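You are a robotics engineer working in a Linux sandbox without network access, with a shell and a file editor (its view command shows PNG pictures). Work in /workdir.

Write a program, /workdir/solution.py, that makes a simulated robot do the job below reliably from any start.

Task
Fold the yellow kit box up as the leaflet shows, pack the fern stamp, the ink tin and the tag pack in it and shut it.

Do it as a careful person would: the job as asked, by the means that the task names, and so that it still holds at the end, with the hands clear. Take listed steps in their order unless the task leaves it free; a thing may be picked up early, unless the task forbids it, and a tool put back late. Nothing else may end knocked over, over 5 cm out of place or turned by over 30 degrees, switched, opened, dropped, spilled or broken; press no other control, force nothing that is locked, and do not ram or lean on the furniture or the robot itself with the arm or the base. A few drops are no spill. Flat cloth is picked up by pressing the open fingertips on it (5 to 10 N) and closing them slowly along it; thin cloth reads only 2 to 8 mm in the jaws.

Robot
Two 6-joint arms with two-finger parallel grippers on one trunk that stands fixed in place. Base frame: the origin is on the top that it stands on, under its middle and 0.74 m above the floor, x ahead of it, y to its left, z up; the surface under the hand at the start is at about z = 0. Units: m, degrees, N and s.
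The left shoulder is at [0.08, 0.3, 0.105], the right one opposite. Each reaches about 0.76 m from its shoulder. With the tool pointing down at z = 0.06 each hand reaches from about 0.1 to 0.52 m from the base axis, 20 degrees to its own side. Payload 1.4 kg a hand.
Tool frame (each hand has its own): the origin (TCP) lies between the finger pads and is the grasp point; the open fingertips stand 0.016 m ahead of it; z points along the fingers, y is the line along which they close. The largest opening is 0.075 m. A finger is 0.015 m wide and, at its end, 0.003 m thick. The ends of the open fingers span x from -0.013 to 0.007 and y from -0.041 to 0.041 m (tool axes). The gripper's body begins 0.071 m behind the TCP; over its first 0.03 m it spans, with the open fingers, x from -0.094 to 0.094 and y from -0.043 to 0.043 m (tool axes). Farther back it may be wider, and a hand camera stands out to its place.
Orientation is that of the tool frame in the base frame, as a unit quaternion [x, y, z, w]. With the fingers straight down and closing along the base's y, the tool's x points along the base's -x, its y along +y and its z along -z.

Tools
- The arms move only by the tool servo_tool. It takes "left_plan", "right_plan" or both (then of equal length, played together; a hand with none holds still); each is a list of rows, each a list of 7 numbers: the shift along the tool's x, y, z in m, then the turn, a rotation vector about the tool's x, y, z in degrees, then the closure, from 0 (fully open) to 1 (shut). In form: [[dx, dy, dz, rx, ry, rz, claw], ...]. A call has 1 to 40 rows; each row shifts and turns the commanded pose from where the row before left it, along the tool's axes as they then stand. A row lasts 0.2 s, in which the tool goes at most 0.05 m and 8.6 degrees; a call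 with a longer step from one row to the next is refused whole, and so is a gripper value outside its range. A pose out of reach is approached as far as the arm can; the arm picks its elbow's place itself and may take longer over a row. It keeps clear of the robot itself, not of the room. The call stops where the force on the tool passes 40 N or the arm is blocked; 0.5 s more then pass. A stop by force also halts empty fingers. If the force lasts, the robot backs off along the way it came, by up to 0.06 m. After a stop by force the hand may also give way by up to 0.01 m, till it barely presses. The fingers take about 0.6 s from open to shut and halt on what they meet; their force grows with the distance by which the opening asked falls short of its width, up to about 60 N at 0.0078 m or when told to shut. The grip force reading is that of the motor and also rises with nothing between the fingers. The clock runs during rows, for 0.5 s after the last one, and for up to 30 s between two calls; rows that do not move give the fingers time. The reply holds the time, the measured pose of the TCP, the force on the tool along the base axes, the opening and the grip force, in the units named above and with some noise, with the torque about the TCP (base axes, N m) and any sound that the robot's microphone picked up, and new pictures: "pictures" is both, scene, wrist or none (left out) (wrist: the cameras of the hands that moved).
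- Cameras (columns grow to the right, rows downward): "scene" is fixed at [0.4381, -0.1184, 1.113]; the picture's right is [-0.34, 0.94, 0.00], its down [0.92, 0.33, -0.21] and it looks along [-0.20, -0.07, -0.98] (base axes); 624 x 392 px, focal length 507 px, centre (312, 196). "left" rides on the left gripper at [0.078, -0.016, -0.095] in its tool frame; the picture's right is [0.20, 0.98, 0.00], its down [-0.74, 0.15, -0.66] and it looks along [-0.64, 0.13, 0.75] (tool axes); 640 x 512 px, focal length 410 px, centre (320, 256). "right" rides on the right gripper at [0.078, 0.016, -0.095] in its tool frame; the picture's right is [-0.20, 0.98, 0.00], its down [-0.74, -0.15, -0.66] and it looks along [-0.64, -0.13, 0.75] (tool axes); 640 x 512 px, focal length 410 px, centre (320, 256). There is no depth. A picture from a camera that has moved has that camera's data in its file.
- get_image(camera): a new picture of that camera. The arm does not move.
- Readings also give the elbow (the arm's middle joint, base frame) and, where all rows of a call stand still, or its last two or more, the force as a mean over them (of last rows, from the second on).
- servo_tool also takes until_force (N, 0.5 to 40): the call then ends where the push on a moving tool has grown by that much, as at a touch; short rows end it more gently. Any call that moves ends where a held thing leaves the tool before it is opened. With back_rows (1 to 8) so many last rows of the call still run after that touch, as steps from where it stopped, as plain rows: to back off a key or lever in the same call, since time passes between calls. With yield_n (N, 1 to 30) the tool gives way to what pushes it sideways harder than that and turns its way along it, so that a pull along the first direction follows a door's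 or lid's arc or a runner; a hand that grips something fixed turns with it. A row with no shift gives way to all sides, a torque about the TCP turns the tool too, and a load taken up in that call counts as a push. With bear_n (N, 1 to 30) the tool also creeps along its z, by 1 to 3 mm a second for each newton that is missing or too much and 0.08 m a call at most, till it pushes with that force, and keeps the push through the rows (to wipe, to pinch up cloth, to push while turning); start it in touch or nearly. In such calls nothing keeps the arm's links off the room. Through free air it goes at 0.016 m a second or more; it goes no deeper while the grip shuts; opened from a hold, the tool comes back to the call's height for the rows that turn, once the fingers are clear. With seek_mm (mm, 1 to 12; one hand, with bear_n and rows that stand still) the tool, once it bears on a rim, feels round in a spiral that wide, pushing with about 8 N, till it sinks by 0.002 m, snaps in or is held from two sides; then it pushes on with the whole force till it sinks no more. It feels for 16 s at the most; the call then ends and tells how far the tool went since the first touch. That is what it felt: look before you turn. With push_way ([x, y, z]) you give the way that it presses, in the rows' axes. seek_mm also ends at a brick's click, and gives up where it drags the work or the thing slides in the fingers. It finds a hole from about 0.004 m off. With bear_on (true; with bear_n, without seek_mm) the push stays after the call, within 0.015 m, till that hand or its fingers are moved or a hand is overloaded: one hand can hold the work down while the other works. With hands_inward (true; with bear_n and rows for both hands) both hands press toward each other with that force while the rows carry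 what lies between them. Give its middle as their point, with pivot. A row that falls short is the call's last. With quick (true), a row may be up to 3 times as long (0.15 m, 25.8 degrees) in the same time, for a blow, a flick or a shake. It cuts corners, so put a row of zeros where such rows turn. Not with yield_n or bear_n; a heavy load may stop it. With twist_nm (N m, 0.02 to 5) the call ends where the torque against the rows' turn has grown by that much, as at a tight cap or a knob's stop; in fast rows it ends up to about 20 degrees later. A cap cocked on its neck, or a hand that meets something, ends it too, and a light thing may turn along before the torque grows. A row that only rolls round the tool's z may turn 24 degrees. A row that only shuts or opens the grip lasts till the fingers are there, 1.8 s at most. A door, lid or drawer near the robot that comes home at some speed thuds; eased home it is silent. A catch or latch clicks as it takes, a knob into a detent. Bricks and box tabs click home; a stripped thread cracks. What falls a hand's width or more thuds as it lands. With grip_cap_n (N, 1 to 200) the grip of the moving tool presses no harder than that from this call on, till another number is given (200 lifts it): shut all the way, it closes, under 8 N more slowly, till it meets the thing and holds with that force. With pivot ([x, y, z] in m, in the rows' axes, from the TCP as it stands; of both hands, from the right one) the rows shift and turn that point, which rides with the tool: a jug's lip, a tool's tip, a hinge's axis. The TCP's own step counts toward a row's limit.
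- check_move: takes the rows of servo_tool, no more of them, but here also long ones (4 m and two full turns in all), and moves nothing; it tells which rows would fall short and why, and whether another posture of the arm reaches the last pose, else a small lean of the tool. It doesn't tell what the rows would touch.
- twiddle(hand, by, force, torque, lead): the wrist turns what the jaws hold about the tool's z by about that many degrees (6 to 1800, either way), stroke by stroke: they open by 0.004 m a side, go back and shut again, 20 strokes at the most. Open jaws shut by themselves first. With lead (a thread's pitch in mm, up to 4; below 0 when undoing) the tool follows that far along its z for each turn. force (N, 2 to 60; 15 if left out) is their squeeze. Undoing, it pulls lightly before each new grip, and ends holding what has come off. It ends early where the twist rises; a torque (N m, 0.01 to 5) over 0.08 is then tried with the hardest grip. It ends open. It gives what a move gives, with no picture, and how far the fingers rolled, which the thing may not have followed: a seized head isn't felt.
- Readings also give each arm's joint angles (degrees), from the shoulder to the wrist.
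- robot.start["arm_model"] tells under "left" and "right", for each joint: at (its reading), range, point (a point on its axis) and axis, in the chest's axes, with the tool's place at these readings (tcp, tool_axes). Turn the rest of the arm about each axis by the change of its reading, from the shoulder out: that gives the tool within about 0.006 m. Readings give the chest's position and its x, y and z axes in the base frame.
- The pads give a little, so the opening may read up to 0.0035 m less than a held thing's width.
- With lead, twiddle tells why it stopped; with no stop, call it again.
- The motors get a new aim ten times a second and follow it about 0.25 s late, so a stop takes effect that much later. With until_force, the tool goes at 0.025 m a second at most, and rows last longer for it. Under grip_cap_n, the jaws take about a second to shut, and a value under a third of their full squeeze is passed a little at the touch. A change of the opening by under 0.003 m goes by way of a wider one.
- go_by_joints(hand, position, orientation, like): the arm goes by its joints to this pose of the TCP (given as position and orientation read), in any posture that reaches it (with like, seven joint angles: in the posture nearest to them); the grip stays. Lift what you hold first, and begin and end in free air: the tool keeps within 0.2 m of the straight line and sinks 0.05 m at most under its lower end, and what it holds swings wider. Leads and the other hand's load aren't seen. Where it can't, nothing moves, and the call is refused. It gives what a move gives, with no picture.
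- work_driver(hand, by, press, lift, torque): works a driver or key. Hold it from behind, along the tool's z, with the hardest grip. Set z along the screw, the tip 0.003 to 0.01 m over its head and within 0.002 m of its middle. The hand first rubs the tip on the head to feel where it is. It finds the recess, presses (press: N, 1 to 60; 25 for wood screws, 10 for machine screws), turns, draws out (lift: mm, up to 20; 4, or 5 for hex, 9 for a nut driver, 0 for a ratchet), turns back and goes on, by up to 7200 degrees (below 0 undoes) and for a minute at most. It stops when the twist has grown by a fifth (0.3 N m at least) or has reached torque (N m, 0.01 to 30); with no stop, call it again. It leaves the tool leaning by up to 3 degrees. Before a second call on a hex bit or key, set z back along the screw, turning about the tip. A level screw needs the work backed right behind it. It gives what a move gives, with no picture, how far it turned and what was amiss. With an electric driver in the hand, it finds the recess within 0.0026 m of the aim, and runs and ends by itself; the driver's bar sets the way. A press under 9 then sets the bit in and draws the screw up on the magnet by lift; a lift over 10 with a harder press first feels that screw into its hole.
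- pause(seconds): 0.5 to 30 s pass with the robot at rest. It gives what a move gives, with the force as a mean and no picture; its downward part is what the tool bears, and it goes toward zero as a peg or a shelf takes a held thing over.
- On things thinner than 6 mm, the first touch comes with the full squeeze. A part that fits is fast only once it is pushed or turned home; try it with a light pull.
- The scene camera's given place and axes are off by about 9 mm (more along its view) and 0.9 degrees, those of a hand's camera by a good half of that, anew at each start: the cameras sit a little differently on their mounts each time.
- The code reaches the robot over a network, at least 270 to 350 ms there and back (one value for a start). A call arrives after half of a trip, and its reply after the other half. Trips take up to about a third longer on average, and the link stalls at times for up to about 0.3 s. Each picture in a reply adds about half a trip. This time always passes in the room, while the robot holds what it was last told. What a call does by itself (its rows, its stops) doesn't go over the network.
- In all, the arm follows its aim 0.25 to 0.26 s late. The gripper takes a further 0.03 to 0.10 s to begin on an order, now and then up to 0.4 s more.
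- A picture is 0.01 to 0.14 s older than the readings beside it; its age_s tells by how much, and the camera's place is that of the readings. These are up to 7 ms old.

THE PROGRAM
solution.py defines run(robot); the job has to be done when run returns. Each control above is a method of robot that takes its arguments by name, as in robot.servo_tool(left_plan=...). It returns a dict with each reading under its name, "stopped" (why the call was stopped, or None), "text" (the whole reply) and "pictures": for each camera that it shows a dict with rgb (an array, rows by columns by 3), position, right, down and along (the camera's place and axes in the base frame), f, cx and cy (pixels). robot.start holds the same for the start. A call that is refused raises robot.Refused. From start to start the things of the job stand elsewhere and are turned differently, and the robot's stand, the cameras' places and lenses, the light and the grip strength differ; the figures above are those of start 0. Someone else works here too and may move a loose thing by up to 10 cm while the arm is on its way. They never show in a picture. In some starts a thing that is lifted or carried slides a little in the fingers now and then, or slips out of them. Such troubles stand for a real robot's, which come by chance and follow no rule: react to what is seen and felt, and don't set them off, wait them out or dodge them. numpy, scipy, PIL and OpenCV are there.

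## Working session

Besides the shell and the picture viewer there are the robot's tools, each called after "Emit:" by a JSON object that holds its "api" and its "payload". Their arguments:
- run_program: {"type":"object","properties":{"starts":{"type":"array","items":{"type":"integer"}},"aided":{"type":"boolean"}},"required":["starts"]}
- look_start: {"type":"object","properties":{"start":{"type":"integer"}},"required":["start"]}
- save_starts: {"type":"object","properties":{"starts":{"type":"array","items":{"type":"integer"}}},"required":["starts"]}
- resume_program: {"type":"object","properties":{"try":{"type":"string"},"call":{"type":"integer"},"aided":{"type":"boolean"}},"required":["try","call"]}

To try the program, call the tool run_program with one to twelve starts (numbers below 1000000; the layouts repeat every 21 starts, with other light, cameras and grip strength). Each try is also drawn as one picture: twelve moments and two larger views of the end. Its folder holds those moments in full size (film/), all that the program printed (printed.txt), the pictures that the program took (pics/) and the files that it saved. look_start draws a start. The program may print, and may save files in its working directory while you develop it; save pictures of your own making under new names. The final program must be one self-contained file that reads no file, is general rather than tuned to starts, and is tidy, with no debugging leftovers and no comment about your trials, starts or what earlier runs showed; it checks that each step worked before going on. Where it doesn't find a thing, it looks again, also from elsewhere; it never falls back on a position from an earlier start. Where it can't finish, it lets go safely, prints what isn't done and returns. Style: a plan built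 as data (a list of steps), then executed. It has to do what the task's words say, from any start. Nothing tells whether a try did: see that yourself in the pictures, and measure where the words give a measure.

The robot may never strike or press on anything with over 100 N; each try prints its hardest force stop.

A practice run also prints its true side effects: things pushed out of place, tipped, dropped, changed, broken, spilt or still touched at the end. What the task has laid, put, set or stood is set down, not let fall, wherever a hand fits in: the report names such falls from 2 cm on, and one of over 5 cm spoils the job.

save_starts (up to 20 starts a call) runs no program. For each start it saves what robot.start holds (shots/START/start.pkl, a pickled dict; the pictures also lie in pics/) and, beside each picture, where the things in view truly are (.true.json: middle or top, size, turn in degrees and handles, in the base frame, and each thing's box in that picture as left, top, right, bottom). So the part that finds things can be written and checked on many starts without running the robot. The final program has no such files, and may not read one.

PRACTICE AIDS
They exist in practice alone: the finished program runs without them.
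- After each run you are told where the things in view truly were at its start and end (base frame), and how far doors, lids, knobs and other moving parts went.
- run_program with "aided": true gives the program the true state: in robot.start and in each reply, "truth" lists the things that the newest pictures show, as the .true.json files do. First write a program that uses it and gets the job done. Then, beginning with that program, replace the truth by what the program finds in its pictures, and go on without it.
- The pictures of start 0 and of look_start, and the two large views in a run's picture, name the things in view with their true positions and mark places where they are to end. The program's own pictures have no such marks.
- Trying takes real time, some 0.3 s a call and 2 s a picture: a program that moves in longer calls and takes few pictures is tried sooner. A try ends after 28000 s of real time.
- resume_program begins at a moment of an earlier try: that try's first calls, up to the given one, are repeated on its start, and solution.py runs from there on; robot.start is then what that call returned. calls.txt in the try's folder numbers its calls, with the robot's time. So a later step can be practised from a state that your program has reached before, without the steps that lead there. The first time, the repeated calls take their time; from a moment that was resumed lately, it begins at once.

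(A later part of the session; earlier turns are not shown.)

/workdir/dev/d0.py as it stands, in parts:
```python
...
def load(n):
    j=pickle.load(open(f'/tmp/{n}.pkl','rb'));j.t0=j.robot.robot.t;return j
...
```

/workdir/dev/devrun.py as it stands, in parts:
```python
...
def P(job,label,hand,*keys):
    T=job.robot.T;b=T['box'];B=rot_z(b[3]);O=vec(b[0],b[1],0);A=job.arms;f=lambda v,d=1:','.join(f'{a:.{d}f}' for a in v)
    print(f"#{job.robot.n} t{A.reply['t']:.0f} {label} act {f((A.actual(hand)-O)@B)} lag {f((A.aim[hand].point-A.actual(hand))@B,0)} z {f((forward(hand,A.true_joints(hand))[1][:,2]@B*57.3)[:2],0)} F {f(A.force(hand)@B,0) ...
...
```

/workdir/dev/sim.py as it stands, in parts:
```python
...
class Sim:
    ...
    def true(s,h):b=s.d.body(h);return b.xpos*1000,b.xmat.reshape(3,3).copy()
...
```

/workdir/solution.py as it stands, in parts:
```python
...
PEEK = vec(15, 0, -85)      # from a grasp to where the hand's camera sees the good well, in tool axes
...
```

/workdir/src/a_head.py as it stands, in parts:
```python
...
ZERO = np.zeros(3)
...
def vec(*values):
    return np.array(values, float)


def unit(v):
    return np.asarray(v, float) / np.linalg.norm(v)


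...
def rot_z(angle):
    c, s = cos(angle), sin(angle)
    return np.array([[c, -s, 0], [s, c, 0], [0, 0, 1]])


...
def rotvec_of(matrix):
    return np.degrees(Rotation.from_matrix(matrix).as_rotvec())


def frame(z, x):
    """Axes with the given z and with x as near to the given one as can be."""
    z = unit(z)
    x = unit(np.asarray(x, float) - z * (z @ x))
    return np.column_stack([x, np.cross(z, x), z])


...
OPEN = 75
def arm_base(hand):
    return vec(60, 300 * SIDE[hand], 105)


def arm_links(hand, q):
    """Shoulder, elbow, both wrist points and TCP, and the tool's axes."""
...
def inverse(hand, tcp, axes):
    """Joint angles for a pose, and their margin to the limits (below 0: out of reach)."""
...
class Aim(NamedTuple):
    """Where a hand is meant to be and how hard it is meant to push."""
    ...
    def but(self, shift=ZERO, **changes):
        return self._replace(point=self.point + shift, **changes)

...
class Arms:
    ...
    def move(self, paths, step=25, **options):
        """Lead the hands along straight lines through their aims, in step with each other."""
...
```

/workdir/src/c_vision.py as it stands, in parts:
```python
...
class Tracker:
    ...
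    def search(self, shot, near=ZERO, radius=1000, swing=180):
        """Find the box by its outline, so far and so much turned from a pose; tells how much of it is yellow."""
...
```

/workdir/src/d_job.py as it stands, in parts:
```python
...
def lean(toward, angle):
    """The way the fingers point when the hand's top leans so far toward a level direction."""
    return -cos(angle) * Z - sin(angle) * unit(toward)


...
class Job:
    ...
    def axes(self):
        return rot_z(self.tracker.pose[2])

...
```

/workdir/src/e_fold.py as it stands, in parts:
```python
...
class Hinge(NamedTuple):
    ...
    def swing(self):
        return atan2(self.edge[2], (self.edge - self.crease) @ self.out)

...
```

```bash
cd /workdir; cat src/a_head.py
```

```text
"""Fold the kit box, pack the three goods into it and shut it.

Lengths are in mm, angles in degrees and forces in N.  The box frame lies in the
middle of the box's base, with x toward its right side, y toward the lid and z up.
"""
import re
from contextlib import suppress
from typing import NamedTuple

import cv2
import numpy as np
from scipy.spatial.transform import Rotation

X, Y, Z = np.eye(3)
ZERO = np.zeros(3)
HANDS = ("left", "right")
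SIDE = {"left": 1, "right": -1}
OTHER = {"left": "right", "right": "left"}


class Failure(Exception):
    """A step cannot be carried out."""


# ---------------------------------------------------------------- geometry

def sin(angle):
    return np.sin(np.radians(angle))


def cos(angle):
    return np.cos(np.radians(angle))


def atan2(y, x):
    return np.degrees(np.arctan2(y, x))


def wrap(angle, period=360):
    return (angle + period / 2) % period - period / 2


def vec(*values):
    return np.array(values, float)


def unit(v):
    return np.asarray(v, float) / np.linalg.norm(v)


def rot_x(angle):
    c, s = cos(angle), sin(angle)
    return np.array([[1, 0, 0], [0, c, -s], [0, s, c]])


def rot_y(angle):
    c, s = cos(angle), sin(angle)
    return np.array([[c, 0, s], [0, 1, 0], [-s, 0, c]])


def rot_z(angle):
    c, s = cos(angle), sin(angle)
    return np.array([[c, -s, 0], [s, c, 0], [0, 0, 1]])


def turn(rotvec):
    return Rotation.from_rotvec(np.radians(rotvec)).as_matrix()


def rotvec_of(matrix):
    return np.degrees(Rotation.from_matrix(matrix).as_rotvec())


def frame(z, x):
    """Axes with the given z and with x as near to the given one as can be."""
    z = unit(z)
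    x = unit(np.asarray(x, float) - z * (z @ x))
    return np.column_stack([x, np.cross(z, x), z])


def orthonormal(matrix):
    u, _, v = np.linalg.svd(matrix)
    return u @ v


# ---------------------------------------------------------------- the arms

JOINT_RANGE = np.array([[-148, 173], [-88, 118], [2, 175], [-88, 88], [2, 178], [-118, 118]], float)
JOINT_STIFFNESS = vec(63, 85, 80, 11, 11, 10) * 1000    # N mm / rad
JOINT_FRICTION = vec(.17, .48, .38, .17, .26, .26)      # how far a joint trails its command
UPPER_ARM, FOREARM, WRIST = vec(0, 0, 264), vec(245, 0, 60), vec(74, 0, 0)
WRIST_TO_TCP = vec(44, 0, 166.3)                        # tool axes
MOST_GIVE = 112                                         # an arm this far behind its command is not yet blocked
FINGERTIP = 16
OPEN = 75


def arm_base(hand):
    return vec(60, 300 * SIDE[hand], 105)


def arm_links(hand, q):
    """Shoulder, elbow, both wrist points and TCP, and the tool's axes."""
    side = SIDE[hand]
    axes = rot_z(-side * q[0])
    points = [arm_base(hand) + 20 * axes[:, 0]]
    for pitch, link in ((q[1], UPPER_ARM), (q[2] - 90, FOREARM), (q[3], WRIST)):
        axes = axes @ rot_y(pitch)
        points.append(points[-1] + axes @ link)
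    axes = axes @ rot_z(side * (q[4] - 90)) @ rot_x(-side * q[5]) @ rot_y(90)
    return points + [points[-1] + axes @ WRIST_TO_TCP], axes


def forward(hand, q):
    points, axes = arm_links(hand, q)
    return points[-1], axes


def inverse(hand, tcp, axes):
    """Joint angles for a pose, and their margin to the limits (below 0: out of reach)."""
    side = SIDE[hand]
    wrist = tcp - axes @ WRIST_TO_TCP - arm_base(hand)
    azimuth = atan2(wrist[1], wrist[0])
    local = rot_z(-azimuth) @ axes @ rot_y(-90)
    pitch = atan2(-local[2, 0], local[0, 0])
    yaw = np.degrees(np.arcsin(np.clip(local[1, 0], -1, 1)))
    rest = rot_z(-yaw) @ rot_y(-pitch) @ local
    out = np.hypot(*wrist[:2]) - 20 - WRIST[0] * cos(pitch)
    up = wrist[2] + WRIST[0] * sin(pitch)
    a, b = UPPER_ARM[2], np.linalg.norm(FOREARM)
    stretch = (out * out + up * up - a * a - b * b) / (2 * a * b)
    bend = np.degrees(np.arccos(np.clip(stretch, -1, 1)))
    shoulder = atan2(out, up) - atan2(b * sin(bend), a + b * cos(bend))
    elbow = bend + atan2(FOREARM[2], FOREARM[0])
    q = vec(-side * azimuth, shoulder, elbow, pitch - shoulder - elbow + 90,
            90 + side * yaw, -side * atan2(rest[2, 1], rest[1, 1]))
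    return q, min((q - JOINT_RANGE[:, 0]).min(), (JOINT_RANGE[:, 1] - q).min(), (.97 - stretch) * 100)


def jacobian(hand, q, offset):
    """Shift of a point of the tool per radian of each joint."""
    def place(angles):
        tcp, axes = forward(hand, angles)
        return tcp + axes @ offset
    here = place(q)
    return np.column_stack([(place(q + .01 * d) - here) / np.radians(.01) for d in np.eye(6)])


def read_pose(reply, hand):
    return (np.array(reply[hand + "_position"]) * 1000,
            Rotation.from_quat(reply[hand + "_orientation"]).as_matrix())


def read_joints(reply, hand):
    return inverse(hand, *read_pose(reply, hand))[0]


class Aim(NamedTuple):
    """Where a hand is meant to be and how hard it is meant to push."""
    point: np.ndarray           # a fingertip, or the middle between the two
    axes: np.ndarray
    opening: float = 0
    finger: float = 0           # the fingertip at point: 1 or -1 along the tool's y
    force: np.ndarray = ZERO
    squeeze: bool = False       # the jaws are told to shut, whatever their opening

    @property
    def offset(self):
        return vec(0, self.finger * self.opening / 2, FINGERTIP)

    @property
    def tcp(self):
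        return self.point - self.axes @ self.offset

    def but(self, shift=ZERO, **changes):
        return self._replace(point=self.point + shift, **changes)

    def joints(self, hand):
        """The joint angles to ask for, so that the soft arm gives the force at the point."""
        aim = self
        hinge = unit(np.cross(Z, arm_base(hand) - self.point))
        for _ in range(10):     # where the wrist falls short, the hand rolls back or leans toward its shoulder
            q, margin = inverse(hand, aim.tcp, aim.axes)
            if margin > 2:
                break
            axis = SIDE[hand] * np.sign(q[5]) * aim.axes[:, 2] if abs(q[5]) > JOINT_RANGE[5, 1] - 2 else hinge
            aim = aim.but(axes=turn(axis * min(6, 2.5 - margin)) @ aim.axes)
        else:
            raise Failure(f"the {hand} hand cannot reach {self.point.round()}")
        if self.force.any():
            q = q + np.degrees(jacobian(hand, q, self.offset).T @ self.force / JOINT_STIFFNESS)
        return q

    def toward(self, goal, share):
        start = self.tcp + self.axes @ self._replace(finger=goal.finger).offset
        return goal._replace(
            point=start + (goal.point - start) * share,
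            axes=self.axes @ turn(rotvec_of(self.axes.T @ goal.axes) * share),
            opening=self.opening + (goal.opening - self.opening) * share,
            force=self.force + (goal.force - self.force) * share)


class Arms:
    """Moves the hands, making up for joint offsets, sag and friction."""

    def __init__(self, robot):
        self.robot = robot
        self.reply = robot.start
        self.offsets = {hand: np.zeros(6) for hand in HANDS}    # true minus read angles
        self.jaws = {hand: OPEN for hand in HANDS}
        self.command = {hand: read_pose(self.reply, hand) for hand in HANDS}
        self.aim, self.joints, self.sag, self.heading = {}, {}, {}, {}
        self.heard = ""
        for hand in HANDS:
            self.rest(hand)

    def true_joints(self, hand):
        return read_joints(self.reply, hand) + self.offsets[hand]

    def opening(self, hand):
        return self.reply[hand + "_width"] * 1000

    def force(self, hand):
        return np.array(self.reply[hand + "_contact_force"])

    def actual(self, hand):
        """Where the point that was last aimed has got to."""
        tcp, axes = forward(hand, self.true_joints(hand))
        return tcp + axes @ self.aim[hand].offset

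    def rest(self, hand):
        """Take the pose that the hand has as its aim."""
        self.joints[hand] = inverse(hand, *self.command[hand])[0] + self.offsets[hand]
        self.sag[hand] = self.heading[hand] = np.zeros(6)
        tcp, axes = forward(hand, self.true_joints(hand))
        self.aim[hand] = Aim(tcp + FINGERTIP * axes[:, 2], axes, self.jaws[hand])

    def move(self, paths, step=25, **options):
        """Lead the hands along straight lines through their aims, in step with each other."""
        paths = {hand: [path] if isinstance(path, Aim) else path for hand, path in paths.items()}
        rows = {hand: [] for hand in paths}
        last = {hand: self.aim[hand] for hand in paths}
        for i in range(max(map(len, paths.values()))):
            goals = {hand: path[min(i, len(path) - 1)] for hand, path in paths.items()}
            count = max(max(self._row_count(hand, last[hand].joints(hand), goal.joints(hand), step),
                            int(abs(goal.opening - last[hand].opening) * 2 / step))
                        for hand, goal in goals.items())
            for hand, goal in goals.items():
                for k in range(1, count + 1):
                    aim = last[hand].toward(goal, k / count)
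                    rows[hand].append((aim.joints(hand), 0 if aim.squeeze else aim.opening))
            last = goals
        self._play(rows, last, options)

    def swing(self, goals):
        """Take the hands through free air to their aims by turning the joints evenly."""
        ends = {hand: goal.joints(hand) for hand, goal in goals.items()}
        count = 1
        while True:
            ways = {hand: np.linspace(self.joints[hand], end, count + 1) for hand, end in ends.items()}
            if all(self._row_count(hand, a, b, 35) == 1
                   for hand, way in ways.items() for a, b in zip(way, way[1:])):
                break
            count += 1 + count // 6
        self._play({hand: [(q, 0 if goal.squeeze else goal.opening) for q in ways[hand][1:]]
                    for hand, goal in goals.items()}, goals, {})

    def settle(self, hands, within=1.5):
        """In free air, work off what the hands lack to their aims."""
        for _ in range(3):
            off = [h for h in hands if np.linalg.norm(self.actual(h) - self.aim[h].point) > within]
            if not off:
                return
            for hand in off:
                asked = inverse(hand, *self.command[hand])[0] - JOINT_FRICTION * self.heading[hand]
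                self.sag[hand] = np.clip(asked - read_joints(self.reply, hand), -2.5, 2.5)
            self.move({hand: self.aim[hand] for hand in off})

    def wait(self, seconds):
        self._receive(self.robot.pause(seconds=seconds))

    @staticmethod
    def _row_count(hand, start, end, step):
        (p, a), (q, b) = forward(hand, start), forward(hand, end)
        return int(max(np.linalg.norm(q - p) / step, np.linalg.norm(rotvec_of(a.T @ b)) / min(7, step / 2))) + 1

    def _row(self, hand, q, jaws):
        self.heading[hand] = np.clip(self.heading[hand] + (q - self.joints[hand]) / .25, -1, 1)
        self.joints[hand] = q
        q = q - self.offsets[hand] + self.sag[hand] + JOINT_FRICTION * self.heading[hand]
        goal, goal_axes = forward(hand, np.clip(q, JOINT_RANGE[:, 0] + .5, JOINT_RANGE[:, 1] - .5))
        tcp, axes = self.command[hand]
        shift, twist = axes.T @ (goal - tcp), rotvec_of(axes.T @ goal_axes)
        scale = 1 / max(1, np.linalg.norm(shift) / 49, np.linalg.norm(twist) / 8.5)
        self.command[hand] = tcp + axes @ shift * scale, axes @ turn(twist * scale)
        if abs(jaws - self.jaws[hand]) > 3.2 or jaws in (0, OPEN):   # smaller changes open the jaws first
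            self.jaws[hand] = jaws
        return [*(shift * scale / 1000).tolist(), *(twist * scale).tolist(),
                float(np.clip(1 - self.jaws[hand] / OPEN, 0, 1))]

    def _play(self, rows, goals, options):
        self.aim.update(goals)
        while count := len(next(iter(rows.values()))):
            played = self._call({hand: way[:40] for hand, way in rows.items()}, options)
            if stop := self.reply["stopped"]:
                self.command = {hand: read_pose(self.reply, hand) for hand in HANDS}
                slipped = re.search(r"row (\d+).*left the tool", stop)
                if not slipped:
                    raise Failure(stop)
                played = min(int(slipped[1]), max(1, count - 3))
                for hand in HANDS:      # card that gives way in the jaws halts both arms
                    rows.setdefault(hand, [(self.joints[hand], self.jaws[hand])] * count)
            rows = {hand: way[played:] for hand, way in rows.items()}

    def _call(self, rows, options):
        """Play the rows up to the first that falls short; gives how many were played."""
        plans, commands = {}, {hand: [self.command[hand]] for hand in rows}
        for hand, way in rows.items():
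            for row in way:
                plans.setdefault(hand + "_plan", []).append(self._row(hand, *row))
                commands[hand].append(self.command[hand])
        self._receive(self.robot.servo_tool(**plans, **options))
        short = re.search(r"(\w+) hand out of reach.*row (\d+).*short by ([\d.]+) m and ([\d.]+)", self.reply["text"])
        if not short:
            return 40
        hand, played, lack = short[1], int(short[2]), float(short[3]) * 1000
        self.command.update({hand: commands[hand][played] for hand in rows})
        before, asked = (Aim(tcp + FINGERTIP * axes[:, 2], axes) for tcp, axes in commands[hand][played - 1:played + 1])
        reached = asked.toward(before, min(1, lack / max(1, np.linalg.norm(asked.tcp - before.tcp))))
        self.command[hand] = reached.tcp, reached.axes
        if lack > 10 or float(short[4]) > 5:
            raise Failure(f"the {hand} arm cannot go where it should")
        return played

    def _receive(self, reply):
        self.reply = reply
        self.heard += reply["text"]
```

```bash
cd /workdir; cat src/e_fold.py; nproc
```

```text
# ---------------------------------------------------------------- folding

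RUB = 7     # the thrust with which an edge is rubbed up


class Hinge(NamedTuple):
    """A panel that lies flat on the table, and the closed hand that is to fold it up."""
    job: Job
    hand: str
    panels: tuple           # those that bend, the outermost last
    crease: np.ndarray
    out: np.ndarray         # from the crease to the free edge
    depth: float
    camera_side: np.ndarray
    aside: float = 0        # the hand leans toward its camera's side
    slant: float = 28       # and at most so far outward

    @property
    def edge(self):
        axes, shift = panel_frames(self.job.folds)[self.panels[-1]]
        return axes @ (self.crease + self.depth * self.out) + shift - CARD / 2 * Z

    @property
    def swing(self):
        return atan2(self.edge[2], (self.edge - self.crease) @ self.out)

    def at(self, swing, gap=2, slant=0, below=0, push=0, thrust=0):
        """An aim by the free edge as it stands at that swing; push acts across the panel, thrust along it."""
        along, normal = cos(swing) * self.out + sin(swing) * Z, cos(swing) * Z - sin(swing) * self.out
        pointing = cos(self.aside) * lean(self.out, min(slant, self.slant)) - sin(self.aside) * self.camera_side
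        return self.job.aim(self.crease + (self.depth + gap) * along - below * Z, pointing,
                            self.camera_side, force=push * normal - thrust * along)

    def rub_up(self, swing, slant):
        """Set the fingertips on the table against the cut edge and take it up with them."""
        meet = [self.at(0, 9, -2, below) for below in (-6, -3, -1)]
        meet += [self.at(0, 8, -2, 1, -1), self.at(0, 1, -2, 2, -3, RUB), self.at(0, 1, -2, 2, -2, RUB),
                 self.at(0, 1, -2, 1, 0, RUB)]
        self.job.arms.move({self.hand: meet + [
            self.at(a, 1, slant * min(1, a / 9), 0, min(2.5, a / 12), RUB)
            for a in np.linspace(0, swing, 4 + int(swing / 10))[1:]]}, step=9)

    def lift_edge(self, enough):
        """Each lift leaves the edge a little higher, and so gives the next one more hold."""
        job, arms, hand = self.job, self.job.arms, self.hand
        arms.swing({hand: self.at(0, 10, below=-70)})
        for lifts in range(7):
            job.glance(hand, self.panels if lifts else ())
            arms.move({hand: self.at(0, 10, below=-10)})
            arms.settle([hand], 2.5)
            if self.swing >= enough:
                return
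            if self.swing < 3:
                self.rub_up(8, -5)
                arms.move({hand: [self.at(8, 1, -5, thrust=RUB)] * 3 + [self.at(6, 3, -5), self.at(4, 12, -2, -4)]})
            swing = 45 - self.swing / 2
            self.rub_up(swing, -9)
            arms.wait(2.5)
            arms.move({hand: [self.at(swing, 3, -9), self.at(swing, 16), self.at(0, 10, below=-70)]}, step=18)
        raise Failure("the edge slips off the fingers")

    def fold(self, angle, press):
        """Take the edge up, push the panel over, and press it there to set."""
        def on_way(swing, share=1, rise=0):
            over = np.interp(swing, (60, 110), (0, 1))
            push = min(press, np.interp(swing, (0, 60, 100, 137, 160), (1.5, 3, 4.4, 7, 20)))
            return self.at(swing, 2 - 15 * over, np.interp(swing, (10, 70), (8, 28)),
                           (8 - rise) * (1 - over) + 4 * over * cos(swing), share * push, 3 * (1 - over))

        job, arms, hand = self.job, self.job.arms, self.hand
        self.lift_edge(15)
        start = np.clip(self.swing - 4, 12, 55)
        arms.move({hand: [on_way(start, 0).but(job.axes @ self.out * 16, force=ZERO), on_way(start, 0)]
                   + [on_way(a) for a in np.linspace(start, 55, 4)]}, step=8)
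        rise = 0
        for share in (1, 1.3, 1.6, 1.9):    # a finger that hangs low jams against the edge
            rise = np.clip(arms.aim[hand].point[2] - arms.actual(hand)[2], -3, 16)
            arms.move({hand: [on_way(a, share, rise) for a in (58, 64, 70)]}, step=8)
            if (arms.actual(hand) - arms.aim[hand].point) @ job.axes @ self.out < 8:
                break
        else:
            raise Failure("the panel does not go over")
        rise = np.clip(arms.aim[hand].point[2] - arms.actual(hand)[2], -3, 8)
        arms.move({hand: [on_way(a, rise=rise) for a in np.linspace(76, min(angle, 125), 6)]}, step=8)
        if angle > 135:
            arms.move({hand: [on_way(a) for a in np.linspace(135, angle, 3)]}, step=9)
        arms.wait(5)
        arms.move({hand: [on_way(a, max(0, a - 95) / (angle - 85)) for a in np.linspace(angle - 15, 85, 4)]
                   + [self.at(50, -6, 28), self.at(55, 45, 20)]}, step=14)


def hold_down(job, hand, spot, pointing, camera_side, opening, press=16):
    """Pin the base to the table; gives the way by which the hand is to leave."""
    def above(height, force=0):
        point = vec(*spot, CARD + min(height, 20)) - pointing * max(0, height - 20)
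        return job.aim(point, pointing, camera_side, opening, force=-force * Z)

    job.arms.swing({hand: above(90)})
    job.glance(hand)
    job.arms.move({hand: above(12)})
    job.arms.settle([hand], 2.5)
    give = np.linalg.norm(forward(hand, above(0, press).joints(hand))[0] - above(0).tcp)
    job.arms.move({hand: [above(4), above(-2), above(0, press * min(1, MOST_GIVE / give))]})
    return {hand: [above(0), above(20), above(90)]}


def hold_from_afar(job, hand):
    """Pin the base with a hand that leans toward its shoulder, clear of the other arm."""
    spot = vec(-34, 48, 0)
    home = job.axes.T @ (arm_base(hand) - job.point(spot)) * (1, 1, 0)
    slant = np.interp(np.linalg.norm(home), (300, 460), (15, 43))
    return hold_down(job, hand, spot[:2], lean(home - 200 * X * (slant < 25), slant), rot_z(-20) @ home, 0, 22)


def hold_from_side(job, hand, y=0):
    out = SIGN[hand] * X
    return hold_down(job, hand, (26 * SIGN[hand], y), lean(out, 27), .2 * out - Y, 0, 22)


def fold_side(job, attempt, side, hold):
    helper, name, out = OTHER[side], side + " side", SIGN[side] * X
    hinge = Hinge(job, side, (name,), SIDE_X * out, out, SIDE_DEPTH, -Y)
    job.arms.swing({side: hinge.at(0, 15, below=-75)})
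    away = hold(job, helper)
    again = attempt * (job.folds[name] > 60)
    hinge.fold(156 + 3 * again, 16.5 + 1.5 * again)
    job.arms.move(away)
    job.stand_back([helper])
    ears = side + " front ear", side + " back ear"      # the pressing spreads them
    job.inspect({name: 90, **dict.fromkeys(ears, -25)},
                [sweep(name, range(0, 112, 4)), [dict.fromkeys(ears, angle) for angle in range(-60, 5, 4)]])


def fold_ear(job, attempt, name):
    """Lead an ear round with the closed fingers, low and far from its crease so that its wall does not give."""
    side = name.split()[0]
    arms, out, end = job.arms, SIGN[side] * X, np.sign(PANELS[name].crease[1]) * Y

    def on_arc(swing, height=14, push=0):
        along, normal = cos(swing) * end - sin(swing) * out, -sin(swing) * end - cos(swing) * out
        point = (SIDE_X + 2) * out + EAR_Y * end + (42 - end[1]) * along - 6 * normal + height * Z
        return job.aim(point, lean(out, np.interp(swing, (0, 90, 140), (35, 15, 2))),
                       out - np.interp(swing, (0, 90), (2, 1.4)) * end, force=push * normal)

    away = hold_down(job, OTHER[side], (-55 * out - 24 * end)[:2], lean(.3 * end - out, 20), .8 * end - out, 0, 20)
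    start = job.folds[name] - 30
    arms.swing({side: on_arc(start, 150)})
    arms.move({side: on_arc(start, 85)})
    job.glance(side)
    arms.move({side: on_arc(start)})
    arms.settle([side], 3)
    swings = np.r_[start, np.arange(start + 24, 70, 4), np.linspace(max(70, start), 148 + 4 * attempt, 7)]
    arms.move({side: [on_arc(a, push=np.interp(a, (0, 90), (0, 1.2))) for a in swings]}, step=8)
    arms.wait(4)
    arms.move({side: [on_arc(125), on_arc(95), on_arc(65), on_arc(60, 75), on_arc(0, 150)]}, step=18)
    job.stand_back([side])
    arms.move(away)
    job.inspect({name: 88, side + " side": job.folds[side + " side"]}, [sweep(name, range(0, 120, 4))])


def at_front(job, y, z, back=30, opening=0, push=(0, 0), finger=Y, squeeze=False):
    """An aim for the right hand in the middle plane of the box, its jaws closing along the box's y."""
    return job.aim((9, y, z), rot_x(back) @ lean(X, 22), X, opening, finger, vec(0, *push), squeeze)


def hold_for_front(job):
    return hold_down(job, "left", (-38, 34), rot_x(-16) @ lean(-X, 33), -X, 0, 18)


def inspect_front(job, wall, roll, rolls):
    job.inspect({"front wall": wall, "inner wall": roll},
                [[{"front wall": a, "inner wall": b} for a in range(0, 91, 10) for b in rolls]])


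def crease_wall_top(job, attempt):
    """Lift the front strip by its edge, take hold of it, and bend it over against the table."""
    arms, hand = job.arms, "right"

    def holding(wall, back, press=0):
        y, z = FRONT_Y - 48 * cos(wall) - 38 * sin(back), 48 * sin(wall) + 38 * cos(back)
        return at_front(job, y, z, back, push=(0, -press))

    away = hold_for_front(job)
    hinge = Hinge(job, hand, ("front wall", "inner wall"), -101 * Y, -Y, 76.5, X)
    hinge.lift_edge(9)
    _, y, z = hinge.edge - FRONT_Y * Y
    arc = [at_front(job, FRONT_Y - radius * cos(a), radius * sin(a) - 11, min(26, 10 + a / 3),
                    push=(max(.6, 3.4 - a / 20), 1.5))
           for a, radius in np.linspace((atan2(z, -y), np.hypot(y, z) - 4), (68, min(91, np.hypot(y, z) - 5)), 6)]
    arms.move({hand: [arc[0].but(job.axes @ (-14 * Y), force=ZERO)] + arc}, step=9)
    arms.wait(3)
    arms.move({hand: [at_front(job, -160, 66, 18), at_front(job, -178, 62, 12), at_front(job, -170, 100, 10),
                      at_front(job, -118, 100, 10, 60)]}, grip_cap_n=25)
    arms.move({hand: [at_front(job, -124, 46, 14, 60), at_front(job, -110, 58, 18, 44),
                      at_front(job, -106, 70, 18, 20), holding(48, 15), holding(48, 15)]}, step=9)
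    if not 0 < arms.opening(hand) < 6:
        raise Failure("the inner wall is not in the hand")
    arms.move({hand: [holding(35, 0), holding(18, -12, 1), holding(0, -24, 5)]}, step=8)
    arms.wait(4)
    arms.move({hand: [holding(20, -24), holding(40, -22), holding(55, -20)]}, step=10)
    arms.wait(3)
    arms.move({hand: [at_front(job, -112, 66, -5, opening, finger=ZERO) for opening in (20, 45)]
               + [at_front(job, -125, 130, 5, 45, finger=ZERO)]})
    job.stand_back([hand])
    arms.move(away)
    inspect_front(job, 30, 62, range(0, 91, 15))


def raise_front_wall(job, attempt):
    arms, hand = job.arms, "right"
    away = hold_for_front(job)
    arms.swing({hand: at_front(job, -150, 140, 10)})
    job.glance(hand)
    arms.move({hand: [at_front(job, -155, 35, 14), at_front(job, -145, 10, 18)]})
    arms.settle([hand], 3)
    arms.move({hand: [at_front(job, -124, 10, 28, push=(1, 1)), at_front(job, -110, 22, push=(1, 2)),
                      at_front(job, -98, 30, 25, push=(2, 2)), at_front(job, -78, 37, 20, push=(4, 0))]}, step=8)
    arms.wait(4)
    arms.move({hand: [at_front(job, -105, 32, 25), at_front(job, -135, 45, 25), at_front(job, -140, 145, 12)]})
    job.stand_back([hand])
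    arms.move(away)
    inspect_front(job, 50, job.folds["inner wall"], [job.folds["inner wall"]])


def seat_tabs(job):
    """Press on the top of the front wall till its tabs are all the way in."""
    arms, hand = job.arms, "right"

    def on_top(height, press=0):
        return job.aim((0, FRONT_Y + 4.5, height), lean(X, 10), -Y, 40, force=-press * Z)

    job.tracker.expect_folds({"front wall": 90, "inner wall": 180, "left side": 90, "right side": 90}, 2)
    arms.swing({hand: on_top(100)})
    job.glance(hand)
    arms.move({hand: on_top(60)})
    arms.settle([hand])
    arms.move({hand: [on_top(50), on_top(50, 6), on_top(50, 24)]}, step=14)
    arms.wait(3)
    arms.move({hand: [on_top(50), on_top(110)]})


def roll_over(job, attempt):
    """Break the inner wall down over the ears with the far finger, pinch it upright and lever its tabs home."""
    arms, hand = job.arms, "right"

    def astride(height, opening, back, squeeze=False):
        return at_front(job, -82, height, back, opening, (0, -2 * (not squeeze)), -Y, squeeze)

    def levering(back, press):
        return at_front(job, -72, 16, back, 9.5 * cos(back) - 24 * sin(back), (0, -press), squeeze=True)

    away = hold_for_front(job)
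    arms.swing({hand: at_front(job, -125, 140, 12)})
    job.glance(hand)
    arms.move({hand: at_front(job, -115, 76, 22, 52)}, grip_cap_n=200)
    arms.settle([hand])
    arms.move({hand: [at_front(job, *row) for row in (
        (-90, 78, 25, 52, (.5, 0)), (-64, 78, 25, 52, (1, 0)), (-44, 72, 25, 52, (1.5, 0)), (-37, 60, 22, 52, (1, -1)),
        (-37, 46, 18, 52, (0, -4)), (-42, 33, 14, 48, (-1, -4)), (-52, 23, 10, 38, (-2, -3)))]}, step=6)
    arms.heard = ""
    arms.move({hand: [astride(17, 28, 0), astride(15, 28, -4)]}, step=5)
    arms.move({hand: [astride(14, 11, -4, True)] * 8}, step=8)
    if not 6 < arms.opening(hand) < 13:
        raise Failure("the inner wall does not come upright")
    arms.move(away)
    job.stand_back(["left"])
    arms.move({hand: [levering(-4, 8)] * 2}, grip_cap_n=20)
    for back in (-18, -27):
        if "click" not in arms.heard:
            arms.move({hand: [levering(back, 8)] * 4}, step=5)
    arms.move({hand: [levering(0, 0)] + [at_front(job, -60, 16, 0, 31)] * 3 + [at_front(job, -62, 76, 4, 31)]}, step=14)
    if "click" in arms.heard:
        seat_tabs(job)
    job.tracker.expect_folds({side + " side": 90 for side in HANDS})
    inspect_front(job, *((90, 180, [180]) if "click" in arms.heard else (52, 120, range(60, 181, 15))))

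2
```

```bash
cd /workdir; grep -n "def \|^class " src/c_vision.py; sed -n '/def update/,/def fit_mount/p' src/c_vision.py | head -90; cat dev/b.py; ls dev
```

```text
4:class Camera(NamedTuple):
10:    def project(self, points):
14:    def carried(self, axes, shift):
18:    def within(self, axes, origin):
22:    def nudged(self, error, pivot=None):
27:    def cover(self, shape, pieces):
37:class Shot:
40:    def __init__(self, name, picture, reply):
54:def sample(image, pixels):
59:def grown(mask, pixels):
68:class Edges(NamedTuple):
77:def first_card(frames, eye, points, own, margin=0):
91:def box_edges(shot, camera, folds):
123:def profiles(image, edges, reach):
130:def strongest(steps, belief):
140:def card_steps(shot, edges, reach):
152:class Match(NamedTuple):
161:class Fit(NamedTuple):
168:def slopes_of(pixels_at, values, edges):
173:def descend(match, values, change, widths):
188:def align(count, match_at, reach):
210:def mount_error(shot, mount):
219:    def pixels_at(values, points=points):
222:    def match_at(values, reach):
240:def cell_of(points):
245:def from_above(image, camera, height=0, outside=0):
252:def stencil(outlines, radius):
261:def overlap(chart, pattern):
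267:class Tracker:
275:    def __init__(self, start):
286:    def pose(self):
290:    def folds(self):
293:    def reset(self, indices, values, spread):
299:    def expect_pose(self, spread, pose=None):
302:    def expect_folds(self, folds, spread=6):
306:    def camera(self, shot, state=None, error=np.zeros(6)):
316:    def box_view(self, shot, state, error=np.zeros(6)):
321:    def mark_arms(self, shot):
326:    def fit_mount(self, hand, shots):
330:    def search(self, shot, near=ZERO, radius=1000, swing=180):
349:    def fit(self, shots, reach):
353:        def match_one(number, shot, values, reach):
354:            def view(values):
358:            def pixels_at(values):
366:        def match_at(values, reach):
375:    def support(self, shots, state):
388:    def update(self, shots, doubts=(), reach=50):
409:    def with_folds(self, state, folds):
    def update(self, shots, doubts=(), reach=50):
        """Fit the estimate to pictures; doubts lists, fold by fold, other states worth trying."""
        for shot in shots:
            self.mark_arms(shot)
        for indices in self.OFFSETS.values():
            self.cov[indices, indices] += (.03 * self.OFFSET_SPREAD) ** 2
        fit, state, cov = self.fit(shots, reach)
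        better = {}
        for options in doubts:
            states = [state] + [self.with_folds(state, option) for option in options]
            choice = np.argmax([self.support(shots, s) - 4 * (s is not state) for s in states])
            if choice:
                state = states[choice]
                better.update(options[choice - 1])
        if better:
            self.expect_folds(better, 4)
            fit, state, cov = self.fit(shots, reach)
        if fit.share > .5:
            self.state, self.cov = state, cov
        return fit.share

    def with_folds(self, state, folds):
        state = state.copy()
        state[self.ANGLES[[FOLDS.index(name) for name in folds]]] = list(folds.values())
        return state

# b.py [-r RUN CALL] [first [last]] | [-x exp.py]
import sys,pickle,glob
a=sys.argv[1:];src=''.join(open(f).read() for f in sorted(glob.glob('/workdir/src/*.py')))
if a[:1]!=['final']:
    src+=''.join(open('/workdir/dev/'+f).read() for f in('tap.py','devrun.py'))
    if a[:1]==['-r']:
        e=[e for e in pickle.load(open(sorted(glob.glob(f'/workdir/runs/{a[1]}*'))[0]+'/log.pkl','rb')) if e['n']==int(a[2])][0];src+=f"RESUME=({e['n']},{e['keep']!r})\n";a=a[3:]
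    src+=open('/workdir/dev/'+a[1]).read() if a[:1]==['-x'] else f"MAIN=steps(*{a!r})\n"
open('/workdir/solution.py','w').write(src);compile(src,'s','exec')
b.py
c1.py
c2.py
c3.py
cal.pkl
cal.py
cl.py
d0.py
dbg.py
devrun.py
dry.py
e1.py
e10.py
e11.py
e12.py
e13.py
e14.py
e2.py
e3.py
e4.py
e5.py
e6.py
e7.py
e9.py
ed.py
film.py
kin.py
ld.py
lg.py
lib0.py
lib1.py
mock.py
model.py
mont.py
refit.py
rep.py
ru.py
show.py
sim.py
t.py
t2.py
t3.py
t4.py
t5.py
tap.py
tr.py
tx.py
vision.py
x1.py
```

```bash
cd /workdir; cat > dev/e15.py <<'E'
def MAIN(job):
    A=job.arms;h='right';R=job.robot;R.quiet=True
    A.move({h:A.aim[h].but(60*Z)})
    out=[]
    for heading in (-150,-120,-90,-60,-30):
        side=rot_z(heading)[:,0]
        A.swing({h:Aim(vec(260,-480,120),frame(-Z,side),OPEN)})
        for x,y in ((130,-380),(130,-420),(130,-470),(170,-340),(170,-400),(210,-320),(90,-450)):
            line=f'h{heading} {x},{y}:'
            for slant in (-8,8,24):
                aim=Aim(vec(x,y,9),frame(lean(-side,slant),side),OPEN);line+=f' | {slant}'
                for shift in (ZERO,PEEK):
                    a=aim.but(aim.axes@shift);m=inverse(h,a.tcp,a.axes)[1]
                    if m<0:line+=' --';continue
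                    o=(a.point-arm_base(h))*(1,1,0);rows=[];p,ax=A.command[h]
                    for b in (a.but(260*unit(o)-o),a):
                        rows.append([*(ax.T@(b.tcp-p)/1000).tolist(),*rotvec_of(ax.T@b.axes).tolist(),0.]);p,ax=b.tcp,b.axes
                    t=R.robot.check_move(right_plan=rows)['text'] if hasattr(R,'robot') else R.check_move(right_plan=rows)['text']
                    out.append((a.tcp,a.axes,t));s=re.search(r'short by ([\d.]+)',t);line+=f" {float(s[1])*1000:.0f}{'b' if 'body' in t else '?'}" if s else ' ok'
            print(line)
    pickle.dump(out,open('cm.pkl','wb'));print({t[:300] for _,_,t in out[:3]})
E
cat dev/tap.py | head -30; python3 dev/b.py -x e15.py
python3 - <<'E'
import json,glob
for s in range(21):
    f=glob.glob(f'/workdir/shots/{s}/pics/*scene*.true.json')[0];d=json.load(open(f))
    d=d if isinstance(d,list) else d.get('things',d)
    for t in d:
        if 'tag' in t['name']:print(s,[round(1000*v) for v in (t.get('middle') or t.get('top'))[:2]],t.get('turn'),end='; ')
E
```

```text
import sys,pickle,inspect
class Tap:
    "logs every call"
    def __init__(s,robot,n=0):
        s.robot=robot;s.start=robot.start;s.Refused=robot.Refused;s.n=n;s.log=[];s.T={};s.shown={};s.quiet=False;s.lastc={};s.keep=s.fresh=None;s.truth(s.start)
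    def truth(s,r):
        o=''
        for t in sorted(r.get('truth',[]),key=lambda t:t['name']):
            n=t['name']
            if 'now' in t and 'yellow' in n:k=''.join(w[0] for w in n.split()[3:]).upper();v=np.array([t['now']]);s.T[k]=t['now']
            elif n in('yellow kit box','fern stamp','ink tin','tag pack','goods board','yellow t-shirt'):k=n.split()[-1];v=s.T[k]=np.array([*np.array(t['centre'])*1000,t.get('yaw',0),t.get('tilt',0)])
            else:continue
            if k not in s.shown:s.shown[k]=v if len(v)>1 else v*0
            if np.abs(s.shown[k]-v).max()>(1.4 if len(v)>1 or abs(v[0])>3 or k[-1]=='E' else .6):o+=f" {k}={','.join(f'{a:.0f}' for a in v.round()+0)}";s.shown[k]=v
        return o
    def __getattr__(s,name):
        if name.startswith('__') or name=='robot':raise AttributeError(name)
        def call(**k):
            st=[f for f in inspect.stack(0)[1:] if f.function not in('_call','_play','move','swing','wait','<module>','<listcomp>','shoot','<dictcomp>')];tag=st[0].function
            if s.log and s.keep and s.log[-1]['tag']!='x' and s.fresh:s.log[-1]['keep']=s.fresh
            s.fresh=None;r=getattr(s.robot,name)(**k);s.n+=1;o=f"#{s.n} {tag} t{r.get('t',0):.0f}"
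            for h in('left','right'):
                if h+'_plan' in k:o+=f" {h[0]}F{','.join(f'{a:.0f}' for a in np.round(r[h+'_contact_force'])+0)} w{r[h+'_width']*1000:.0f}"
            tr=s.truth(r);c={a:round(v) for a,v in r.get('contacts',{}).items() if any(p in a for p in('root','body','motor','rod','cam','wrist','fore','upper','mast','mount','shirt')) and a!='shirt-table'}
            c,s.lastc={a:v for a,v in c.items() if v>s.lastc.get(a,0)*1.5+1},c
            snd=[l for l in r.get('text','').split('\n') if any(w in l.lower() for w in('sound','click','thud','heard'))]
            if not s.quiet and (tr or c or snd or r.get('stopped')):print(o,tr,c or '',r.get('stopped') or '',*snd)
            s.log.append(dict(n=s.n,tag=tag,r=r,T=dict(s.T),line=o,keep=s.keep and s.keep()));return r
        return callTraceback (most recent call last):
  File "<stdin>", line 6, in <module>
TypeError: 'NoneType' object is not subscriptable
```

Emit:
{"api": "run_program", "payload": {"starts": [9], "aided": true}}

```text
start 9: the program ran to its end; ended at 56 s after 123 calls; force stops 0; side effects: none; picture: runs/074_start9/film.png
truly, at the start (base frame, m): yellow kit box middle [0.251, -0.153, 0.002], turned 10.0 degrees; fern stamp middle [0.301, -0.481, 0.015], turned 72.0 degrees; yellow kit box inside top [0.251, -0.151, 0.003], turned 10.0 degrees; ink tin middle [0.217, -0.455, 0.015], turned 72.0 degrees; tag pack middle [0.133, -0.428, 0.015], turned 72.0 degrees; folded teal t-shirt middle [0.075, -0.675, 0.031], turned 91.0 degrees; orange t-shirt middle [0.325, -0.644, 0.032], its own corners (two of the hem, then the upper outer ends) [[0.293, -0.622, 0.001], [0.293, -0.642, 0.003], [0.341, -0.734, 0.001], [0.261, -0.582, 0.006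]], the middle of its top edge [0.436, -0.61, 0.004], 21% lying open; yellow t-shirt middle [0.3, 0.184, 0.032], its own corners (two of the hem, then the upper outer ends) [[0.332, 0.162, 0.001], [0.332, 0.182, 0.003], [0.284, 0.274, 0.001], [0.365, 0.122, 0.006]], the middle of its top edge [0.188, 0.151, 0.007], 21% lying open; folded teal t-shirt middle [0.065, -0.679, 0.01], turned 89.0 degrees; goods board middle [0.217, -0.455, 0.003], turned 72.0 degrees; baren knob middle [0.205, -0.83, 0.017], turned -90.0 degrees; yellow kit box right lid wing middle [0.315, 0.061, 0.003], turned to 0.0 degrees (shut 90.0, open 0.0); yellow kit box lid flap middle [0.2, 0.13, 0.004], turned to -0.0 degrees (shut 90.0, open 0.0); yellow kit box lid middle [0.216, 0.04, 0.003], turned to 0.6 degrees (shut 90.0, open 0.0); yellow kit box inner wall middle [0.278, -0.306, 0.002], turned to 0.0 degrees (shut 90.0, open 0.0); yellow kit box right back ear middle [0.342, -0.035, 0.002], turned to 0.0 degrees (shut 90.0, open 0.0)
truly, at the end (base frame, m): yellow kit box middle [0.251, -0.153, 0.002], turned 10.0 degrees; fern stamp middle [0.301, -0.481, 0.015], turned 72.0 degrees; yellow kit box inside top [0.251, -0.151, 0.003], turned 10.0 degrees; ink tin middle [0.217, -0.455, 0.015], turned 72.0 degrees; tag pack middle [0.133, -0.428, 0.015], turned 72.0 degrees; goods board middle [0.217, -0.455, 0.003], turned 72.0 degrees; yellow t-shirt middle [0.3, 0.184, 0.032], its own corners (two of the hem, then the upper outer ends) [[0.332, 0.162, 0.001], [0.332, 0.182, 0.003], [0.284, 0.274, 0.001], [0.365, 0.122, 0.006]], the middle of its top edge [0.188, 0.151, 0.007], 21% lying open; orange t-shirt middle [0.325, -0.644, 0.032], its own corners (two of the hem, then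 the upper outer ends) [[0.293, -0.622, 0.001], [0.293, -0.642, 0.003], [0.341, -0.734, 0.001], [0.261, -0.582, 0.006]], the middle of its top edge [0.436, -0.61, 0.004], 21% lying open; yellow kit box inner wall middle [0.278, -0.306, 0.002], turned to 0.0 degrees (shut 90.0, open 0.0); yellow kit box wall top middle [0.273, -0.279, 0.002], turned to 0.0 degrees (shut 90.0, open 0.0); yellow kit box front wall middle [0.269, -0.252, 0.002], turned to 0.0 degrees (shut 90.0, open 0.0); yellow kit box left front ear middle [0.16, -0.273, 0.002], turned to 0.4 degrees (shut 90.0, open 0.0); yellow kit box right lid wing middle [0.315, 0.061, 0.003], turned to 0.0 degrees (shut 90.0, open 0.0); yellow kit box lid flap middle [0.2, 0.13, 0.004], turned to -0.0 degrees (shut 90.0, open 0.0); folded teal t-shirt middle [0.075, -0.675, 0.031], turned 91.0 degrees; yellow kit box right front ear middle [0.378, -0.234, 0.002], turned to 0.0 degrees (shut 90.0, open 0.0)
truly, parts that move: yellow kit box right lid wing turns from 90 (shut) to 0 (open) degrees: 0 at the start, 0 to 0 on the way, 0 at the end; yellow kit box lid flap turns from 90 (shut) to 0 (open) degrees: -0 at the start, -0 to -0 on the way, -0 at the end; yellow kit box lid turns from 90 (shut) to 0 (open) degrees: 0.6 at the start, 0.6 to 0.6 on the way, 0.6 at the end; yellow kit box inner wall turns from 90 (shut) to 0 (open) degrees: 0 at the start, 0 to 0 on the way, 0 at the end; yellow kit box right back ear turns from 90 (shut) to 0 (open) degrees: 0 at the start, 0 to 0 on the way, 0 at the end; yellow kit box wall top turns from 90 (shut) to 0 (open) degrees: 0 at the start, 0 to 0 on the way, 0 at the end; yellow kit box front wall turns from 90 (shut) to 0 (open) degrees: 0 at the start, 0 to 0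 on the way, 0 at the end; yellow kit box left front ear turns from 90 (shut) to 0 (open) degrees: 0.4 at the start, 0.4 to 0.4 on the way, 0.4 at the end
```

```bash
cd /workdir; ./o; python3 - <<'E'
import json,glob
for s in range(21):
    f=glob.glob(f'/workdir/shots/{s}/pics/*scene*.true.json')[0];d=json.load(open(f))
    d=d if isinstance(d,list) else d.get('things',d)
    for t in d:
        if t['name']=='tag pack':print(s,[round(1000*v) for v in t['centre'][:2]],round(t.get('yaw',0)),end='; ')
E
```

```text
runs/074_start9
h-150 130,-380: | -8 26b 9b | 8 19b ok | 24 ok ok
h-150 130,-420: | -8 14b ok | 8 ok ok | 24 ok ok
h-150 130,-470: | -8 ok ok | 8 ok ok | 24 ok ok
h-150 170,-340: | -8 3b 11b | 8 ok ok | 24 ok 7?
h-150 170,-400: | -8 ok ok | 8 ok ok | 24 ok ok
h-150 210,-320: | -8 ok ok | 8 ok ok | 24 ok 23?
h-150 90,-450: | -8 12b ok | 8 13b ok | 24 15b ok
h-120 130,-380: | -8 35b ok | 8 31b 12b | 24 21b 13b
h-120 130,-420: | -8 14b -- | 8 14b ok | 24 15b ok
h-120 130,-470: | -8 -- -- | 8 ok ok | 24 ok ok
h-120 170,-340: | -8 15b ok | 8 7b ok | 24 ok ok
h-120 170,-400: | -8 ok ok | 8 ok ok | 24 ok ok
h-120 210,-320: | -8 ok ok | 8 ok ok | 24 ok ok
h-120 90,-450: | -8 -- -- | 8 45? 41? | 24 63b 40b
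h-90 130,-380: | -8 -- -- | 8 84? -- | 24 58b --
h-90 130,-420: | -8 -- -- | 8 -- -- | 24 103? --
h-90 130,-470: | -8 -- -- | 8 -- -- | 24 -- --
h-90 170,-340: | -8 26b ok | 8 20b ok | 24 10b 3b
h-90 170,-400: | -8 -- -- | 8 13? 7? | 24 ok 21b
h-90 210,-320: | -8 ok ok | 8 ok ok | 24 ok ok
h-90 90,-450: | -8 -- -- | 8 -- -- | 24 -- --
h-60 130,-380: | -8 -- -- | 8 -- -- | 24 -- --
h-60 130,-420: | -8 -- -- | 8 -- -- | 24 -- --
h-60 130,-470: | -8 -- -- | 8 -- -- | 24 -- --
h-60 170,-340: | -8 -- -- | 8 117? 79? | 24 49b --
h-60 170,-400: | -8 -- -- | 8 -- -- | 24 -- --
h-60 210,-320: | -8 -- -- | 8 12b ok | 24 6b 5b
h-60 90,-450: | -8 -- -- | 8 -- -- | 24 -- 175?
h-30 130,-380: | -8 -- -- | 8 -- -- | 24 105? --
h-30 130,-420: | -8 -- -- | 8 -- -- | 24 109? --
h-30 130,-470: | -8 -- -- | 8 -- -- | 24 63? 16b
h-30 170,-340: | -8 -- -- | 8 -- -- | 24 144? --
h-30 170,-400: | -8 -- -- | 8 -- -- | 24 -- --
h-30 210,-320: | -8 -- -- | 8 -- -- | 24 186? 168?
h-30 90,-450: | -8 -- -- | 8 50b ok | 24 69b 11b
{"right hand would fall short: row 2 (row 2: the arm would meet the robot's body; short by 0.019 m and 0.0 degrees; no clear posture reaches the last pose from here; it does with the tool turned by [-15.0, 26.0, 0.0] degrees about
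== @6 end t=52.0
0 [190, -483] 89; 1 [154, -438] 101; 2 [150, -420] 84; 3 [162, -435] 91; 4 [184, -394] 76; 5 [263, -314] 85; 6 [161, -460] 87; 7 [202, -390] 90; 8 [171, -414] 84; 9 [133, -428] 72; 10 [226, -389] 90; 11 [151, -437] 90; 12 [195, -435] 90; 13 [159, -432] 88; 14 [173, -442] 92; 15 [206, -488] 89; 16 [127, -434] 89; 17 [130, -436] 92; 18 [163, -436] 91; 19 [188, -481] 89; 20 [163, -446] 95; 
```

```bash
cd /workdir; cat > /tmp/c.py <<'E'
import pickle,glob
exec(''.join(open(f).read() for f in sorted(glob.glob('/workdir/src/*.py'))))
D=pickle.load(open('/workdir/runs/074_start9/cm.pkl','rb'));rows=[]
for tcp,ax,t in D:
    q,m=inverse('right',tcp,ax);P,_=arm_links('right',q);d=lambda p:np.hypot(*(p-arm_base('right'))[:2])
    s=re.search(r'short by ([\d.]+)',t)
    if s and 'body' not in t:continue
    rows.append((d(P[2]),d(P[3]),d(tcp+ax@(-94,0,-85)),d(tcp+ax@(-44,0,-130)),d(tcp+ax@(-70,0,-90)),float(s[1])*1000 if s else 0))
R=np.array(rows)
for k in range(5):print(k,'ok min',np.sort(R[R[:,-1]==0,k])[:5].round(),'bad max',np.sort(R[R[:,-1]>0,k])[-6:].round())
print({t[:420] for _,_,t in D if 'short' in t and 'body' not in t}.pop());print([t for _,_,t in D if 'short' not in t][0])
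E
python3 /tmp/c.py
```

```text
0 ok min [113. 115. 115. 115. 117.] bad max [150. 151. 152. 165. 166. 172.]
1 ok min [109. 111. 113. 116. 120.] bad max [143. 145. 146. 146. 148. 159.]
2 ok min [102. 111. 113. 115. 120.] bad max [156. 160. 165. 165. 172. 178.]
3 ok min [107. 110. 112. 116. 118.] bad max [136. 141. 143. 146. 147. 153.]
4 ok min [101. 110. 111. 117. 117.] bad max [148. 149. 149. 156. 156. 158.]
right hand would fall short: row 1 (row 1: joint 4 at its end (1 is at the shoulder); short by 0.007 m and 1.0 degrees; another posture of the arm reaches the last pose)
every row is in reach
```

```bash
cd /workdir; cat >> /tmp/c.py <<'E'
import collections
print(collections.Counter((('body' in t),'no clear' in t,'another posture' in t,'short' in t) for _,_,t in D))
for tcp,ax,t in D:
    if 'body' in t and 'no clear' not in t:
        q,m=inverse('right',tcp,ax);P,_=arm_links('right',q);d=lambda p:np.hypot(*(p-arm_base('right'))[:2]).round();print(tcp.round(),d(P[3]),re.findall(r'row \d: [^;]*; short by [\d.]+',t))
E
python3 /tmp/c.py | tail -n +8
```

```text
Counter({(False, False, False, False): 65, (True, True, False, True): 35, (False, True, False, True): 13, (False, False, True, True): 4})
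```

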